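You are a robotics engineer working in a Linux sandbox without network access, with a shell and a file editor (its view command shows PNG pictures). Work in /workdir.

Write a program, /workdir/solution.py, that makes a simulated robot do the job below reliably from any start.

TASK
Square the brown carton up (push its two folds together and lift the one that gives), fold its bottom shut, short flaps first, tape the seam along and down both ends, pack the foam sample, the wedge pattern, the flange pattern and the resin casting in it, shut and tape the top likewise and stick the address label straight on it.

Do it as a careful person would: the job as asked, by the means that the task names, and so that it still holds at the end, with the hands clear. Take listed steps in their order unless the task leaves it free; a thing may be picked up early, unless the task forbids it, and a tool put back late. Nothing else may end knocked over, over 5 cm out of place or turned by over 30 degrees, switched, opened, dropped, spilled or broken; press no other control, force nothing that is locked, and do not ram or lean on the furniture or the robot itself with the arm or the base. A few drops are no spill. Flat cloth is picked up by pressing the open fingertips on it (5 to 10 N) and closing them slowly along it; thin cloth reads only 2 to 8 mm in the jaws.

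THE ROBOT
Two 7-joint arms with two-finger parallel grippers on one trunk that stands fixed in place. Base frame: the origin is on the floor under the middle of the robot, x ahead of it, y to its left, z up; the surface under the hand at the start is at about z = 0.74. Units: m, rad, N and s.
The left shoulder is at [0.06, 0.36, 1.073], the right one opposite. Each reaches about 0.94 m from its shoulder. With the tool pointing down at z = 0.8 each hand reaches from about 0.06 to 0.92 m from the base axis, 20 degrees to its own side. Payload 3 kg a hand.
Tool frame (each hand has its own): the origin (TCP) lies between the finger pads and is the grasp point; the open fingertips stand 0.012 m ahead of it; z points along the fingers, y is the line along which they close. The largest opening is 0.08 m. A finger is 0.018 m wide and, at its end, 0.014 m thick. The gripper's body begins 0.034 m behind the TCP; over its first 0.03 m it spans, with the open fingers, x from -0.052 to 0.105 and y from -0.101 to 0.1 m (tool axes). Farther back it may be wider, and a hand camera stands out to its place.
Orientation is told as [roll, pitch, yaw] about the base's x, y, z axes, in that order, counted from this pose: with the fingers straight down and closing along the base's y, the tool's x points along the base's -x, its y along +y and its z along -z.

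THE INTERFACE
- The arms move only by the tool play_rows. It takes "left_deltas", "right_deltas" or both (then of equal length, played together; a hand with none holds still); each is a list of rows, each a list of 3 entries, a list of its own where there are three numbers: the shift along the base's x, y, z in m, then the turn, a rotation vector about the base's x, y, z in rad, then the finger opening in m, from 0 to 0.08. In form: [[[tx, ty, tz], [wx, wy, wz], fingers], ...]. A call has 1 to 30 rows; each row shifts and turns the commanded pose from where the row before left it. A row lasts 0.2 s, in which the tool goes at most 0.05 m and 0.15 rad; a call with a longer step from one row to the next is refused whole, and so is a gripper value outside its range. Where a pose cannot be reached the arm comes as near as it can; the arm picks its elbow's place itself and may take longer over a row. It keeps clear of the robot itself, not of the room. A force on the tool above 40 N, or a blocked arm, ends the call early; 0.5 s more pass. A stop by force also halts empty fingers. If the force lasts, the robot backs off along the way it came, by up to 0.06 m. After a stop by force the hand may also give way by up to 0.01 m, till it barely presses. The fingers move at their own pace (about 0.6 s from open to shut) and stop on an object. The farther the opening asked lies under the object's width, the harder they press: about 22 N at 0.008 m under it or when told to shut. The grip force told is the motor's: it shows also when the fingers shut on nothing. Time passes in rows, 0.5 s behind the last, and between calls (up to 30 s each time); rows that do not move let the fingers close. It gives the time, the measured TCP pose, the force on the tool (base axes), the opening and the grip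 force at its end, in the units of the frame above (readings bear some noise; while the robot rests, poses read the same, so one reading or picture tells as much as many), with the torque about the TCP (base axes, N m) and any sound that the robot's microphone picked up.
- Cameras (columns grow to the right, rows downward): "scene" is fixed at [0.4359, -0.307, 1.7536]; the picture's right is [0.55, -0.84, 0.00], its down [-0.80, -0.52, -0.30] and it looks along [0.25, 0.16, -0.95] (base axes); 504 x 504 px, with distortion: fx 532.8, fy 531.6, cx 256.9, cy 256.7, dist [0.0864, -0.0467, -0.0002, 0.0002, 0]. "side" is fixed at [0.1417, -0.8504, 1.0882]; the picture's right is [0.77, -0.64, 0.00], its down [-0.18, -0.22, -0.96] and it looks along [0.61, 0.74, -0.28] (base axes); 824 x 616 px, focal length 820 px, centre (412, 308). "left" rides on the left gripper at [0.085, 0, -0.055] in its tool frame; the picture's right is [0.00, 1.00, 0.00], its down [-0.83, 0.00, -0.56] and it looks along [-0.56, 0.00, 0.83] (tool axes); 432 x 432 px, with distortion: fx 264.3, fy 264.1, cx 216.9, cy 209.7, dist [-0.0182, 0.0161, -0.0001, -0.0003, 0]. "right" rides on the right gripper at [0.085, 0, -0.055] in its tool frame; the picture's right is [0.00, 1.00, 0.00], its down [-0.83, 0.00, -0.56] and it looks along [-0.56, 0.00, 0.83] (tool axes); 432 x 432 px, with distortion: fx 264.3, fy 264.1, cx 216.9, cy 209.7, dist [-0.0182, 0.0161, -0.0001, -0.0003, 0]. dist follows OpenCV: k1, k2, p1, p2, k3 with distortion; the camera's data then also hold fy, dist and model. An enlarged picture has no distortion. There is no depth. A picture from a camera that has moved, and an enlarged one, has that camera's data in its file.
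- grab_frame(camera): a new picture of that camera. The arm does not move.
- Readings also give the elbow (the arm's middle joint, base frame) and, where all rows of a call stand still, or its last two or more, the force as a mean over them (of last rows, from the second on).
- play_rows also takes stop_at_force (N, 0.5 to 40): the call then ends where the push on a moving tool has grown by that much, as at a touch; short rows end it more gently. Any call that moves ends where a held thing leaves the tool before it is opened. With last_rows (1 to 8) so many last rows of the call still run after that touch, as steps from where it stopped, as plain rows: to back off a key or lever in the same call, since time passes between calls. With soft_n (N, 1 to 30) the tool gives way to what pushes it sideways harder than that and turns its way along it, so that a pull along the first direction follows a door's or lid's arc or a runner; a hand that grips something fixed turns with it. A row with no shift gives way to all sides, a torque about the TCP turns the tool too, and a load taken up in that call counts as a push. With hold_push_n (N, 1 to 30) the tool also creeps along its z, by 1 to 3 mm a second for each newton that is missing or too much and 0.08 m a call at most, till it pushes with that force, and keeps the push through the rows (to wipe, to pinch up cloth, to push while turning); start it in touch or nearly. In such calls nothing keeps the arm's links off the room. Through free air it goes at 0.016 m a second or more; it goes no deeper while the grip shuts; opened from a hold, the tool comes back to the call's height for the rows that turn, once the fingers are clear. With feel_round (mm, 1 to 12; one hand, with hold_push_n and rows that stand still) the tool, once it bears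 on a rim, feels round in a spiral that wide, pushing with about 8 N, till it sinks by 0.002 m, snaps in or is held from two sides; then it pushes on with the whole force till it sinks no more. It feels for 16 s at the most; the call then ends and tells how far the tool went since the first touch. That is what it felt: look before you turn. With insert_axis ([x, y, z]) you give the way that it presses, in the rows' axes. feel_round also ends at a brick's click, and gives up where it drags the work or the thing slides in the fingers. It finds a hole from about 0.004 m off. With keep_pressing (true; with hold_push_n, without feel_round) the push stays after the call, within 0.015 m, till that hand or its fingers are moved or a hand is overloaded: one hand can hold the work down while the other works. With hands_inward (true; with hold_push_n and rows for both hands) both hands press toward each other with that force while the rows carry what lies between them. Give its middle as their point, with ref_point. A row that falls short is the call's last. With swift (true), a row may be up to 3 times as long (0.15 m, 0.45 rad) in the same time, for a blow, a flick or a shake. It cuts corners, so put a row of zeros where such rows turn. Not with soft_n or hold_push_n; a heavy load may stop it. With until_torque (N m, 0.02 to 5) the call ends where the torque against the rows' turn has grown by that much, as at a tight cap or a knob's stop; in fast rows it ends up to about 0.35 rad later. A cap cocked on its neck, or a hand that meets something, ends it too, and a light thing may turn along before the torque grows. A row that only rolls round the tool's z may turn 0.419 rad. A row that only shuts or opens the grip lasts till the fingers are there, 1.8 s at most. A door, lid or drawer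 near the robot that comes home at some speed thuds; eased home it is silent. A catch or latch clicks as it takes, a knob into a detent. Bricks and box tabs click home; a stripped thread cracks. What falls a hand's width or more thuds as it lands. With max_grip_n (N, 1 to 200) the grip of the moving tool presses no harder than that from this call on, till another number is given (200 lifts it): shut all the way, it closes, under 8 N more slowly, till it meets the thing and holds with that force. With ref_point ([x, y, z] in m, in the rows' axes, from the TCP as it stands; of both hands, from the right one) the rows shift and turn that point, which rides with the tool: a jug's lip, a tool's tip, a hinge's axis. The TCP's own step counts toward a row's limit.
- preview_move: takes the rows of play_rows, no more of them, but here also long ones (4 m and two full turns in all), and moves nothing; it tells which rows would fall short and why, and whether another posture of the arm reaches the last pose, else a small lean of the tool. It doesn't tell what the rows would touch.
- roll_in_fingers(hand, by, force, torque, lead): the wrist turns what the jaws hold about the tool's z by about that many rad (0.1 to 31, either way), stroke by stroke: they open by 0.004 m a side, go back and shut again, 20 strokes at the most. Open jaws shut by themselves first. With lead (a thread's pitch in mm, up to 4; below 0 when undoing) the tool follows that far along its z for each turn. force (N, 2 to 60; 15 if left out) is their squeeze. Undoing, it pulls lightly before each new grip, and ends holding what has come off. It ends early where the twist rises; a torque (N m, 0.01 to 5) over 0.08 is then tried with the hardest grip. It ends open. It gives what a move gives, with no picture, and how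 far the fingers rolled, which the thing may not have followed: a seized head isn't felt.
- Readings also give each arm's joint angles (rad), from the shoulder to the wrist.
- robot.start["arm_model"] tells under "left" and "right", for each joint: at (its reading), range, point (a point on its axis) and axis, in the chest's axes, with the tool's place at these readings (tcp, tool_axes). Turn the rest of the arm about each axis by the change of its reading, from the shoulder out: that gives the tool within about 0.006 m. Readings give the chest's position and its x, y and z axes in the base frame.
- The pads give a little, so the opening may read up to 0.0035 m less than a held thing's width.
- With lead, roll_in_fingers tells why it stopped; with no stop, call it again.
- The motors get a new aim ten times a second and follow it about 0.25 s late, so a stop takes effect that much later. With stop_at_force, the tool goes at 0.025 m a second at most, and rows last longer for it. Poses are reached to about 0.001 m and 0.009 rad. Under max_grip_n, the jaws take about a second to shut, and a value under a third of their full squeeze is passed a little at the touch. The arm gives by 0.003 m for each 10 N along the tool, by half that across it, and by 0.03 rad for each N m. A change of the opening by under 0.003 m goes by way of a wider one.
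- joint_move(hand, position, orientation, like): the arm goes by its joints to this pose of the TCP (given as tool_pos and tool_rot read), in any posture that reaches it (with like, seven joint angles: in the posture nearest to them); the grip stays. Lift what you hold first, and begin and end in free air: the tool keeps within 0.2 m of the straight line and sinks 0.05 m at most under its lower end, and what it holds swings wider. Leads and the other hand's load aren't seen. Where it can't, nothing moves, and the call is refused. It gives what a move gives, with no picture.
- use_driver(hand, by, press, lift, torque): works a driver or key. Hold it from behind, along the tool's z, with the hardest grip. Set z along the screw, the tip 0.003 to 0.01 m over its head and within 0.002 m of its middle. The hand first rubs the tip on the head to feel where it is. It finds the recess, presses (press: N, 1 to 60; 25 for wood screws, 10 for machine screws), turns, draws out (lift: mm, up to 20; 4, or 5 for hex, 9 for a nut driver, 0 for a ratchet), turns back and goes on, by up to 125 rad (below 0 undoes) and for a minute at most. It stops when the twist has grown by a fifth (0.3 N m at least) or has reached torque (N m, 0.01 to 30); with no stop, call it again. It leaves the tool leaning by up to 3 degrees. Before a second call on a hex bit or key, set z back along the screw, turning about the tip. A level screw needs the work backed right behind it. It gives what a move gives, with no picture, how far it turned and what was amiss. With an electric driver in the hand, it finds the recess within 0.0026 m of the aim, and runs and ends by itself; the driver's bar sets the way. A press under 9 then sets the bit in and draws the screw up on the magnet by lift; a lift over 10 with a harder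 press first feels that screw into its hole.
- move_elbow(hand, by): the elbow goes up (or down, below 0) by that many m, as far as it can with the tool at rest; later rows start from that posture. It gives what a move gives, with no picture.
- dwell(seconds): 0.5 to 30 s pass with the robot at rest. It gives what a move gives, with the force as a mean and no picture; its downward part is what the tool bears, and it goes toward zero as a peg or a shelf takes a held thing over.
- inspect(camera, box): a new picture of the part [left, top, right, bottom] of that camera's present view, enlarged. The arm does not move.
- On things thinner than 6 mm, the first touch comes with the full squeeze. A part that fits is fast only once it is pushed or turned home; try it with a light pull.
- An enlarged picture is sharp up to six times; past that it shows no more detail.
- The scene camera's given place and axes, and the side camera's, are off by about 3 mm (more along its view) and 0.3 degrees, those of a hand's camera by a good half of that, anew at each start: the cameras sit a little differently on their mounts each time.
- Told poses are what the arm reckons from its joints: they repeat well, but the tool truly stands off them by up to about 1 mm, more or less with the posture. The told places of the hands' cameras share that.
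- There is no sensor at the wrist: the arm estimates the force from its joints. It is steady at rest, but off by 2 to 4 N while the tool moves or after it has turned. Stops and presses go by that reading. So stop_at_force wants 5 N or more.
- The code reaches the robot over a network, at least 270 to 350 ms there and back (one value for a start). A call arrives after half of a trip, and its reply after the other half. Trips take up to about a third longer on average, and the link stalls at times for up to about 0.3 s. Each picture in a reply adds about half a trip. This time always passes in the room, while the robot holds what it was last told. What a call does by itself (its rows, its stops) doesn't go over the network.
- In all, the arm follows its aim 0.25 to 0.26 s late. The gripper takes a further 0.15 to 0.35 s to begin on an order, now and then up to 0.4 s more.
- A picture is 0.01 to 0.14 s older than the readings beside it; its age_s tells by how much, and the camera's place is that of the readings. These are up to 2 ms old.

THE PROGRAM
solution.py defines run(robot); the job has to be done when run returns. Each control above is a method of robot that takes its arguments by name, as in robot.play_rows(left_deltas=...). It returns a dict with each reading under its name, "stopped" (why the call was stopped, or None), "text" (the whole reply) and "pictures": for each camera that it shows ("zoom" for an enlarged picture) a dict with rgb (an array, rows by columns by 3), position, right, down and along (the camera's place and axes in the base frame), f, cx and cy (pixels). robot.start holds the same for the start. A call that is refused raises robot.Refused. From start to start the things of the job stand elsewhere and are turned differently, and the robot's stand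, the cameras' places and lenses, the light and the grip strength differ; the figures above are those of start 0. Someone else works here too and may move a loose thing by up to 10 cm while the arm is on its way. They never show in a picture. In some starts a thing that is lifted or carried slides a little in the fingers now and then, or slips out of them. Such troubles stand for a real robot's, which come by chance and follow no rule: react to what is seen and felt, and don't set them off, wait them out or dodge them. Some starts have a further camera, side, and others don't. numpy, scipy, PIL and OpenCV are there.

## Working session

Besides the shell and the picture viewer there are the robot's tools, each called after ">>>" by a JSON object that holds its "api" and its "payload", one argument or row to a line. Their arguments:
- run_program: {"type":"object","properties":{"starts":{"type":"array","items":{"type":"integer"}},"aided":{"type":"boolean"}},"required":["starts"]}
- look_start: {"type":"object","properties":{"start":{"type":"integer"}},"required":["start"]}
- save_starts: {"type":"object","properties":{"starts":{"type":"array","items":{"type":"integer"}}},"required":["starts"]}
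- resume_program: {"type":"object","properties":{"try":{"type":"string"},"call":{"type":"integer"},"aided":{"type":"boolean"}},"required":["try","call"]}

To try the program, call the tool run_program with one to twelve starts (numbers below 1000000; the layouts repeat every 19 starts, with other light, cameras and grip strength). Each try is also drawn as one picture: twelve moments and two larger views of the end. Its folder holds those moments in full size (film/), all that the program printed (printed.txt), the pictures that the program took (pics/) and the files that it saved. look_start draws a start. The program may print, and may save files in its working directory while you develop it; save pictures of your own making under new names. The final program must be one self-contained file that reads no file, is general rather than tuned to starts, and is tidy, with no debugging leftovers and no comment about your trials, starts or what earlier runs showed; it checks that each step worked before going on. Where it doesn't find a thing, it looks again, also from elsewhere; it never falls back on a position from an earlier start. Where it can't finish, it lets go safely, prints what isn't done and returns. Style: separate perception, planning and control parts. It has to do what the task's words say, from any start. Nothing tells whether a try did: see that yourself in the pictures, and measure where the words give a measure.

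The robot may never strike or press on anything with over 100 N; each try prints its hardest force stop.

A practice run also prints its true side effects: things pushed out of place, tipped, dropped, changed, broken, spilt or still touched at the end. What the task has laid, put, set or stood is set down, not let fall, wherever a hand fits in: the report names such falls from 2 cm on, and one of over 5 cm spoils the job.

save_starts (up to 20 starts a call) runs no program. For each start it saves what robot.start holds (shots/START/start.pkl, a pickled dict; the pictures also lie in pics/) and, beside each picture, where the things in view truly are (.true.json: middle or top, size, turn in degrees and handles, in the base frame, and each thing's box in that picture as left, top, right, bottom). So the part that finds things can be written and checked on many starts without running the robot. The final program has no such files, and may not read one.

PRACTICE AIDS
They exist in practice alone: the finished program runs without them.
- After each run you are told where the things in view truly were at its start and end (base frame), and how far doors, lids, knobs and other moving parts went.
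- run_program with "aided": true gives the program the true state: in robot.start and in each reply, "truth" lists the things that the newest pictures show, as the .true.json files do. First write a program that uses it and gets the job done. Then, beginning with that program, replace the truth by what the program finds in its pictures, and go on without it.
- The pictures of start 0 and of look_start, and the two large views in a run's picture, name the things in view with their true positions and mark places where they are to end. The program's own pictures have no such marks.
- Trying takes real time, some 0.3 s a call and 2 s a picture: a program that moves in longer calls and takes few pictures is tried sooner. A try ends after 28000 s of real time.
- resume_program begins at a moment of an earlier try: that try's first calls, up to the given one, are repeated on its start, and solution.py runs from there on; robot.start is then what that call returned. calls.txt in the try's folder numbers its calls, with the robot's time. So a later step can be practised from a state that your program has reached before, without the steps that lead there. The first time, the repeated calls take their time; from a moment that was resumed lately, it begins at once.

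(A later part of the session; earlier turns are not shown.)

View /workdir/v/m.png

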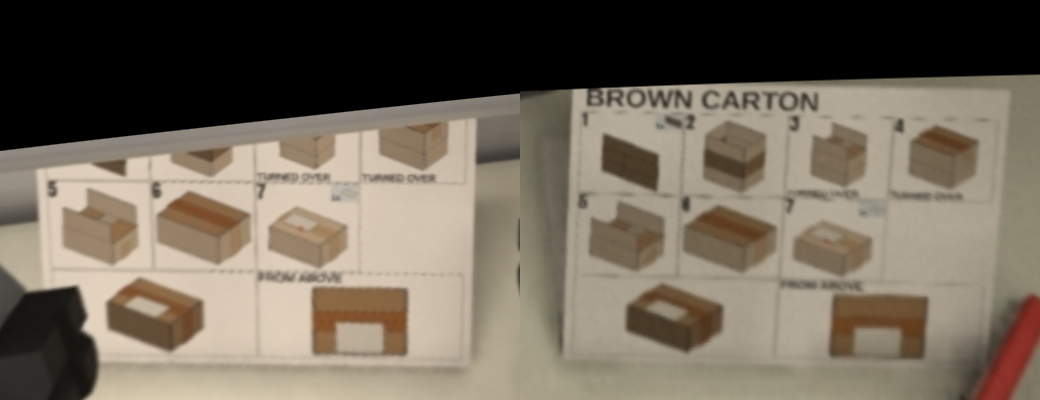

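```bash
cd /workdir && ls && wc -l src/*.py
```

```text
__pycache__
build.sh
dev
mk.sh
mont.py
pics
res.py
runs
shots
show.sh
sm.sh
solution.py
src
start0
tab.py
v
  310 src/1_geometry.py
  233 src/2_perception.py
  208 src/2b_finders.py
  435 src/3_planning.py
  184 src/3b_layout.py
  156 src/4_control.py
  518 src/5_job.py
 2044 total
```

```bash
cd /workdir && cat src/1_geometry.py src/2_perception.py
```

```text
"""Square up, tape, pack and label a folding carton with two arms.

The parts are geometry, perception, planning, control and the job itself.
Lengths are in metres and angles in degrees.  The carton's own frame lies on
the table under its middle, with x along the seam to the robot's right and y
away from the robot.
"""
import functools
import itertools
import re
from typing import NamedTuple, Optional

import cv2
import numpy as np
from scipy.spatial import cKDTree
from scipy.spatial.transform import Rotation

# ======================================================================
# Geometry: helpers and the shapes of the things
# ======================================================================

X, Y, Z = np.eye(3)
DOWN = np.diag([-1.0, 1.0, -1.0])
HANDS = ("left", "right")
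TABLE = 0.74

CARD = 0.0035                    # thickness of the board
LENGTH, WIDTH, FLAP = 0.22, 0.16, 0.08
END = LENGTH / 2 + CARD          # outside of an end wall
SIDE = WIDTH / 2 + CARD          # outside of a long wall
SHORT_HINGE, LONG_HINGE = 0.044, 0.048   # from the middle of the walls
SHUT = LONG_HINGE + CARD / 2     # outside of a shut end
STILTS = LONG_HINGE + FLAP + 0.001       # the middle, standing on open flaps
FLOOR = 0.008                    # inside floor over the table
FLAT_MIDDLE = 0.08               # middle of the flat carton from its front wall's
OPEN, CLOSED = (0, 0, 0, 0), (90, 90, 90, 90)   # left, right, near, far flap
LABEL_LENGTH, LABEL_WIDTH, FEEDER_HEIGHT = 0.114, 0.076, 0.075


class Trouble(Exception):
    """A step did not go as planned."""


def vec(*values):
    return np.array(values, float)


def unit(v):
    return np.asarray(v, float) / np.linalg.norm(v)


def sin(angle):
    return np.sin(np.radians(angle))


def cos(angle):
    return np.cos(np.radians(angle))


def wrap(angle, period=360):
    return (angle + period / 2) % period - period / 2


def heading(angle):
    return vec(cos(angle), sin(angle), 0)


def bearing(v):
    return np.degrees(np.arctan2(v[1], v[0]))


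def spin(axis, angle):
    """Rotation about a unit axis."""
    cross = np.cross(np.eye(3), axis)
    return np.eye(3) + sin(angle) * cross + (1 - cos(angle)) * cross @ cross


def rotation_vector(matrix):
    return Rotation.from_matrix(matrix).as_rotvec()


def frame(z, x):
    """Tool orientation with the fingers along z and the camera toward x."""
    z = unit(z)
    x = unit(x - z * (x @ z))
    return np.column_stack([x, np.cross(z, x), z])


class Place(NamedTuple):
    """A position and direction on the table."""
    x: float
    y: float
    yaw: float

    @property
    def origin(self):
        return vec(self.x, self.y, TABLE)

    @property
    def axes(self):
        c, s = cos(self.yaw), sin(self.yaw)
        return np.array([[c, -s, 0], [s, c, 0], [0, 0, 1]])

    def to_base(self, points):
        return np.asarray(points) @ self.axes.T + self.origin

    def to_local(self, points):
        return (np.asarray(points) - self.origin) @ self.axes

    def moved(self, dx, dy, turn=0.0):
        return Place(self.x + dx, self.y + dy, wrap(self.yaw + turn))

    def toward(self, other, share):
        return self.moved(share * (other.x - self.x), share * (other.y - self.y),
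                          share * wrap(other.yaw - self.yaw))

    def distance(self, other):
        return np.hypot(self.x - other.x, self.y - other.y)


class Pose(NamedTuple):
    """A tool pose, with the finger opening and the least number of rows to reach it."""
    p: np.ndarray
    R: np.ndarray
    grip: Optional[float] = None
    rows: int = 1

    def shifted(self, offset):
        return self._replace(p=self.p + offset)

    def up(self, height):
        return self.shifted(Z * height)

    def jaws(self, grip):
        return self._replace(grip=grip)

    def slow(self, rows):
        return self._replace(rows=rows)

    def at(self, place):
        """This pose, given in a place's frame, in the base frame."""
        return self._replace(p=place.to_base(self.p), R=place.axes @ self.R)

    def carry(self, points):
        return np.asarray(points) @ self.R.T + self.p

    def holding(self, hold):
        """The tool pose that puts a thing here; hold is the thing's pose in the tool frame."""
        R = self.R @ hold.R.T
        return self._replace(p=self.p - R @ hold.p, R=R)


class Box(NamedTuple):
    """An obstacle that rises from the table."""
    place: Place
    lo: np.ndarray
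    hi: np.ndarray

    @staticmethod
    def about(place, parts):
        points = np.vstack(parts)
        return Box(place, vec(*points.min(0)[:2], -1), points.max(0))

    def gap(self, points):
        """The distance to the nearest of the points; below 0 where one lies inside."""
        local = self.place.to_local(points)
        beyond = np.maximum(self.lo - local, local - self.hi)
        return (np.linalg.norm(np.maximum(beyond, 0), axis=1) + np.minimum(beyond.max(1), 0)).min()


class Table(NamedTuple):
    front: float
    left: float
    back: float                  # foot of the instruction board


def block(lo, hi):
    return np.array(list(itertools.product(*zip(lo, hi))), float)


def prism(outline, bottom, top):
    return np.array([(x, y, z) for z in (bottom, top) for x, y in outline])


def oval(rx, ry, power=2.0, centre=(0, 0), corners=20):
    angles = np.arange(corners) * 360 / corners
    shape = [np.sign(v) * np.abs(v) ** (2 / power) for v in (cos(angles), sin(angles))]
    return np.column_stack(shape) * (rx, ry) + centre


def slab(corner, *edges):
    return corner + block((0, 0, 0), (1, 1, 1)) @ np.array(edges)


def carton_panels(angle, lower, upper):
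    """The twelve panels, with the tube along y and the front wall's inside at z = 0.

    The walls are opened to the angle; lower and upper hold the flaps' folds.
    """
    rise = X * cos(angle) + Z * sin(angle)
    out = X * sin(angle) - Z * cos(angle)
    corner = -X * LENGTH / 2
    walls = [(corner, rise * WIDTH, -out, SHORT_HINGE),
             (-corner, rise * WIDTH, out, SHORT_HINGE),
             (corner, X * LENGTH, -Z, LONG_HINGE),
             (corner + rise * WIDTH, X * LENGTH, Z, LONG_HINGE)]
    panels = []
    for index, (start, span, outward, hinge) in enumerate(walls):
        panels.append(slab(start - Y * hinge, span, Y * 2 * hinge, outward * CARD))
        slot = unit(span) * 0.003
        for end, fold in ((-Y, lower[index]), (Y, upper[index])):
            along = end * cos(fold) - outward * sin(fold)
            face = (outward * cos(fold) + end * sin(fold)) * CARD
            root = start + slot + end * hinge + (outward * CARD - face) / 2
            panels.append(slab(root, span - 2 * slot, along * FLAP, face))
    return panels


def lying_carton(angle, near=OPEN):
    return [p + Z * CARD for p in carton_panels(angle, near, OPEN)]


def standing_carton(middle, upper):
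    """The squared carton on its open flaps (middle STILTS) or on its shut bottom (SHUT)."""
    lower = OPEN if middle == STILTS else CLOSED
    return [p[:, [0, 2, 1]] + vec(0, -WIDTH / 2, middle)
            for p in carton_panels(90, lower, upper)]


def hand_parts(opening):
    """The gripper in its tool frame; the first four parts are the fingers."""
    half = opening / 2
    finger = [block((-0.009, half, -0.010), (0.009, half + 0.014, 0.012)),
              block((-0.010, half + 0.003, -0.034), (0.010, half + 0.026, -0.010))]
    return finger + [part * (1, -1, 1) for part in finger] + [
        block((-0.026, -0.101, -0.100), (0.026, 0.101, -0.034)),
        block((0.070, -0.018, -0.080), (0.108, 0.018, -0.045)),
        block((-0.055, -0.020, -0.080), (-0.030, 0.020, -0.040)),
        block((-0.050, -0.050, -0.270), (0.050, 0.050, -0.100))]


class Item(NamedTuple):
    """A thing to pack, as it rests on the table."""
    colour: str
    parts: list
    grip_at: float = 0.0         # along its length
    slack: float = 0.0           # how far from there it may also be held
    grip_width: float = 0.0      # where it is not the whole width
    round: bool = False

    @property
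    def lo(self):
        return np.vstack(self.parts).min(0)

    @property
    def hi(self):
        return np.vstack(self.parts).max(0)

    @property
    def width(self):
        return self.grip_width or self.hi[1] - self.lo[1]

    def tumbled(self, axis, angle):
        parts = [part @ spin(axis, angle).T for part in self.parts]
        lo, hi = np.vstack(parts).min(0), np.vstack(parts).max(0)
        base = vec(*(lo + hi)[:2] / 2, lo[2])
        return Item(self.colour, [part - base for part in parts])

    def postures(self):
        """The ways it may lie after a fall, the usual one first."""
        return [self] + [self.tumbled(X, angle) for angle in (180, 90, -90)]


ITEMS = {
    "foam sample": Item("green", [block((-0.04, -0.0225, 0), (0.04, 0.0225, 0.03))], 0.0, 0.022),
    "wedge pattern": Item("yellow", [prism([(-0.04, -0.021), (0.04, -0.021), (0.04, -0.007),
                                            (-0.02, 0.021), (-0.04, 0.021)], 0, 0.026)], -0.012, 0.008),
    "flange pattern": Item("red", [prism(oval(0.027, 0.027), 0, 0.017),
                                   prism(oval(0.016, 0.016), 0.017, 0.03)], 0.0, 0.0, 0.033, True),
    "resin casting": Item("blue", [prism(oval(0.034, 0.018, 2.8), 0, 0.034)], 0.0, 0.008),
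}

# The tape gun on its side, with x along the handle toward the roller.
GUN_AXIS = 0.029                 # height of its middle plane
GUN_GRIP = 0.058
GUN_HANDLE = block((-0.058, -0.0105, GUN_AXIS - 0.016), (0.069, 0.0105, GUN_AXIS + 0.016))
GUN_ROLL = prism(oval(0.054, 0.054, centre=(0.130, 0.027), corners=28), 0.005, 0.053)
GUN_ROLLER = vec(0.2355, -0.034, GUN_AXIS)
GUN_BLADE = vec(0.2245, -0.009, GUN_AXIS)
GUN_NOSE = block((0.17, -0.047, 0.004), (0.248, -0.005, 0.054))
ROLLER_RADIUS = 0.012


def gun_hold(slip=0.0, along=0.0, deeper=0.0, across=0.0):
    """The gun's pose in the tool frame, turned and shifted from the planned grip."""
    R = spin(Y, -slip) @ DOWN
    return Pose(vec(-along, across, deeper) - R @ vec(GUN_GRIP, 0, GUN_AXIS), R)


# The label with x along its length, away from its free end, and the feeder under it.
LABEL = block((-LABEL_LENGTH / 2, -LABEL_WIDTH / 2, -0.0001),
              (LABEL_LENGTH / 2, LABEL_WIDTH / 2, 0.0001))
FEEDER = block((-0.034, -0.06, 0), (0.084, 0.06, FEEDER_HEIGHT))
LABEL_GRIP = 0.053               # from its middle


def label_hold(droop=12.0, turn=0.0, along=0.0, across=0.0):
    """The label's pose in the tool frame, when held by its free end."""
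    R = np.column_stack([Z, X, Y]) @ spin(Z, turn) @ spin(Y, droop)
    return Pose(R @ vec(LABEL_GRIP + along, across, 0), R)


# ======================================================================
# Perception: colours, outlines and model fitting
# ======================================================================

# Hue, its tolerance and the least strength, against the table as white.
COLOURS = {"card": (34, 14, 0.18), "tape": (37, 12, 0.57), "gun": (17, 32, 0.52),
           "red": (0, 17, 0.30), "yellow": (54, 11, 0.36), "green": (172, 22, 0.17),
           "blue": (-146, 22, 0.30)}


def ramp(value, width):
    return np.clip(0.5 + value / width, 0, 1).astype(np.float32)


class View:
    """One picture with its camera."""

    def __init__(self, picture, white=None):
        self.position = np.array(picture["position"], float)
        self.axes = np.array([picture[key] for key in ("right", "down", "along")], float)
        self.focal = vec(picture["f"], picture.get("fy", picture["f"]))
        self.centre = vec(picture["cx"], picture["cy"]) - 0.5
        self.radial = picture.get("dist", (0, 0))[:2]
        self.rgb = cv2.GaussianBlur(np.asarray(picture["rgb"], np.float32), (0, 0), 0.6)
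        self.clear = np.ones(self.rgb.shape[:2], np.float32)
        self.white = self.table_colour() if white is None else white
        self.maps = {}

    def project(self, points):
        local = (np.asarray(points) - self.position) @ self.axes.T
        flat = np.clip(local[..., :2] / np.maximum(local[..., 2:], 1e-3), -9, 9)
        square = np.minimum((flat ** 2).sum(-1, keepdims=True), 1.4)
        return self.centre + self.focal * flat * (
            1 + self.radial[0] * square + self.radial[1] * square ** 2)

    def read(self, image, pixels):
        """The image's values at the pixels; zero outside."""
        pixels = np.asarray(pixels, np.float32)
        flat = pixels.reshape(-1, 2)
        padded = np.zeros((len(flat) // 1024 * 1024 + 1024, 2), np.float32)
        padded[:len(flat)] = flat
        values = cv2.remap(image, padded.reshape(-1, 1024, 2), None, cv2.INTER_LINEAR)
        values = values.reshape(len(padded), -1)[:len(flat)]
        return values.reshape(pixels.shape[:-1] + image.shape[2:])

    def hide(self, parts, margin=3):
        """Leave out of account what these parts cover."""
        for part in parts:
            if ((part - self.position) @ self.axes[2]).min() < 0.01:
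                continue
            hull = cv2.convexHull(np.round(self.project(part)).astype(np.int32))
            cv2.fillConvexPoly(self.clear, hull, 0)
            cv2.polylines(self.clear, [hull], True, 0, 2 * margin)

    def table_colour(self):
        """The colour of the bright, least tinted ground in front of the robot."""
        ground = np.mgrid[0.3:0.9:0.01, -0.7:0.3:0.01, TABLE:TABLE + 0.5].reshape(3, -1).T
        colours = self.read(self.rgb, self.project(ground))
        colours = colours[colours.min(1) > 15]
        if len(colours) < 100:
            colours = self.rgb.reshape(-1, 3) + 1
        colours = colours[colours.sum(1) >= np.percentile(colours.sum(1), 40)]
        warmth = np.log(colours[:, 0] / colours[:, 2])
        return np.median(colours[warmth < np.percentile(warmth, 15) + 0.2], axis=0)

    def map(self, name):
        """Each pixel's hue, strength of colour or light."""
        if not self.maps:
            level = self.rgb / self.white
            red, green, blue = np.moveaxis(np.log(level + 0.04), -1, 0)
            a, b = red - (green + blue) / 2, (green - blue) * 0.866
            self.maps = {"hue": np.degrees(np.arctan2(b, a)).astype(np.float32),
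                         "strength": np.hypot(a, b).astype(np.float32),
                         "light": level.mean(-1).astype(np.float32)}
        return self.maps[name]

    def likeness(self, colour):
        """For each pixel, from 0 to 1, how much it looks like the named colour."""
        if colour not in self.maps:
            hue, strength, light = (self.map(name) for name in ("hue", "strength", "light"))
            if colour == "pale":
                self.maps[colour] = ramp(light - 0.58, 0.2) * ramp(0.22 - strength, 0.1)
            elif colour == "dark":
                self.maps[colour] = ramp(0.55 - light, 0.2) * ramp(0.45 - strength, 0.1)
            else:
                middle, tolerance, least = COLOURS[colour]
                self.maps[colour] = (ramp(tolerance - np.abs(wrap(hue - middle)), tolerance / 2)
                                     * ramp(strength - least, least) * ramp(light - 0.07, 0.06))
        return self.maps[colour]

    def find_edges(self, colour, pixels, normals, reach):
        """How far along each normal the colour ends, and whether it does."""
        steps = np.arange(-reach - 3, reach + 3.01, 0.5)
        lines = pixels[:, None] + normals[:, None] * steps[:, None]
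        profile = self.read(self.likeness(colour), lines) * 1.0
        usable = self.read(self.clear, lines) > 0.99
        total = np.cumsum(profile, axis=1)
        middle = np.arange(6, len(steps) - 6)
        fall = (total[:, middle - 1] - total[:, middle - 6]
                - total[:, middle + 5] + total[:, middle]) / 5
        fall *= usable[:, middle - 5] & usable[:, middle + 5]
        best = (fall * (1 - 0.35 * np.abs(steps[middle]) / reach)).argmax(1)
        rows = np.arange(len(pixels))
        window = self.read(self.rgb, lines[rows[:, None], middle[best, None] + np.arange(-5, 6)])
        change = np.einsum("nkc,nc->nk", np.diff(window, axis=1), window[:, -1] - window[:, 0])
        weight = np.maximum(change, 0) ** 2 + 1e-6
        fine = weight @ (np.arange(-4.5, 5) / 2) / weight.sum(1)
        return steps[middle[best]] + fine, fall[rows, best] > 0.35


def outline(view, parts, spacing=5.0):
    """Points on the visible outline of convex parts: two corners, a share and a normal each."""
    pixels = view.project(np.vstack(parts))
    starts = np.cumsum([0] + [len(part) for part in parts])
    hulls, found = [], []
    for start, stop in zip(starts, starts[1:]):
        ring = start + cv2.convexHull(pixels[start:stop].astype(np.float32),
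                                      returnPoints=False).ravel()
        edges = pixels[np.roll(ring, -1)] - pixels[ring]
        lengths = np.linalg.norm(edges, axis=1) + 1e-9
        normals = np.column_stack([edges[:, 1], -edges[:, 0]]) / lengths[:, None]
        hulls.append((normals, (normals * pixels[ring]).sum(1)))
        marks = np.arange(spacing / 2, min(lengths.sum(), 4000), spacing)
        ends = np.cumsum(lengths)
        edge = np.searchsorted(ends, marks)
        found.append((ring[edge], np.roll(ring, -1)[edge],
                      1 - (ends[edge] - marks) / lengths[edge], normals[edge]))
    first, second, share, normals = (np.concatenate(column) for column in zip(*found))
    spots = pixels[first] + share[:, None] * (pixels[second] - pixels[first])
    keep = ((view.read(view.clear, spots + 3 * normals) > 0.99)
            & (view.read(view.clear, spots - 3 * normals) > 0.99))
    for planes, offsets in hulls:
        for gap in (0.7, 3.0):
            keep &= ((spots + gap * normals) @ planes.T - offsets).max(1) > 0
    return first[keep], second[keep], share[keep, None], normals[keep]


class Fit(NamedTuple):
    values: np.ndarray
    score: float                 # share of the visible outline that was matched
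    count: int                   # number of visible outline points


def fit(views, colour, model, guess, spread, reaches=(14, 9, 6, 4, 3, 3), spacing=5.0):
    """Move a model, a function from values to convex parts, onto the colour's outline."""
    guess, spread = np.array(guess, float), np.array(spread, float)
    values, score, count = guess, 0.0, 0
    for reach in reaches:
        parts = model(values)
        clouds = np.array([np.vstack(parts)] + [np.vstack(model(values + step))
                                                for step in np.diag(spread * 0.01)])
        slopes, errors, count = [], [], 0
        for view in views:
            first, second, share, normals = outline(view, parts, spacing)
            if not len(first):
                continue
            pixels = view.project(clouds)
            spots = pixels[:, first] + share * (pixels[:, second] - pixels[:, first])
            offsets, seen = view.find_edges(colour, spots[0], normals, reach)
            slopes.append((((spots[1:] - spots[0]) * normals).sum(-1).T / 0.01)[seen])
            errors.append(offsets[seen])
            count += len(first)
        if sum(map(len, errors)) < 6:
            return Fit(values, 0.0, count)
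        slopes, errors = np.vstack(slopes), np.concatenate(errors)
        step = np.zeros(len(values))
        for width in (reach, reach / 2, reach / 3, reach / 4):
            weighted = slopes.T / (1 + ((errors - slopes @ step) / width) ** 2)
            step = np.linalg.solve(weighted @ slopes + 4 * np.eye(len(step)),
                                   weighted @ errors - 4 * (values - guess) / spread)
        values = values + step * spread
        score = np.sum(np.abs(errors - slopes @ step) < max(1.6, spacing / 2)) / count
    return Fit(values, score, count)


def placed(parts):
    """The model of rigid parts standing at (x, y, yaw)."""
    return lambda values: [Place(*values[:3]).to_base(part) for part in parts]


def evidence(views, colour, points):
    """From -1 to 1, whether the views show the colour at the points; 0 where unseen."""
    total, weight = 0.0, 0.0
    for view in views:
        pixels = view.project(points)
        clear = view.read(view.clear, pixels)
        total = total + clear * (2 * view.read(view.likeness(colour), pixels) - 1)
        weight = weight + clear
    return total / np.maximum(weight, 1)


def inner_points(parts, count):
    """Points spread through the parts, out to their corners."""
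    rng = np.random.default_rng(0)
    sizes = vec(*[np.prod(np.sort(np.ptp(part, axis=0))[1:]) for part in parts])
    return np.vstack([rng.dirichlet(np.full(len(part), 1.6 / len(part)), share) @ part
                      for part, share in zip(parts, np.ceil(count * sizes / sizes.sum()).astype(int))])


def search(views, marks, area, yaws, step, keep=3):
    """The most likely places in the area (x0, x1, y0, y1) for points of given colours."""
    grid = np.mgrid[area[0]:area[1]:step, area[2]:area[3]:step, TABLE:TABLE + 0.5].reshape(3, -1).T
    total = sum(len(points) for _, points in marks)
    found = []
    for yaw in yaws:
        turned = [(colour, points @ spin(Z, yaw).T) for colour, points in marks]
        colour, points = turned[0]
        sample = points[::max(1, len(points) // 8)]
        spots = grid[evidence(views, colour, grid[:, None] + sample).mean(1) > -0.2]
        if len(spots):
            scores = sum(evidence(views, colour, spots[:, None] + points).sum(1)
                         for colour, points in turned) / total
            found += [(scores[i], Place(*spots[i, :2], yaw)) for i in np.argsort(-scores)[:40]]
    best = []
    for score, place in sorted(found, reverse=True):
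        if len(best) < keep and score > 0.1 and all(
                place.distance(other) > 0.04 or abs(wrap(place.yaw - other.yaw)) > 40
                for other in best):
            best.append(place)
    return best


def around(place, reach):
    return place.x - reach, place.x + reach, place.y - reach, place.y + reach


def best_fit(views, colour, model, guesses, spread, least, **options):
    """The best of the fits from several guesses, or None where none is good."""
    fits = [fit(views, colour, model, guess, spread, **options) for guess in guesses]
    fits = [f for f in fits if f.score >= least and f.count >= 12]
    return max(fits, key=lambda f: f.score, default=None)
```

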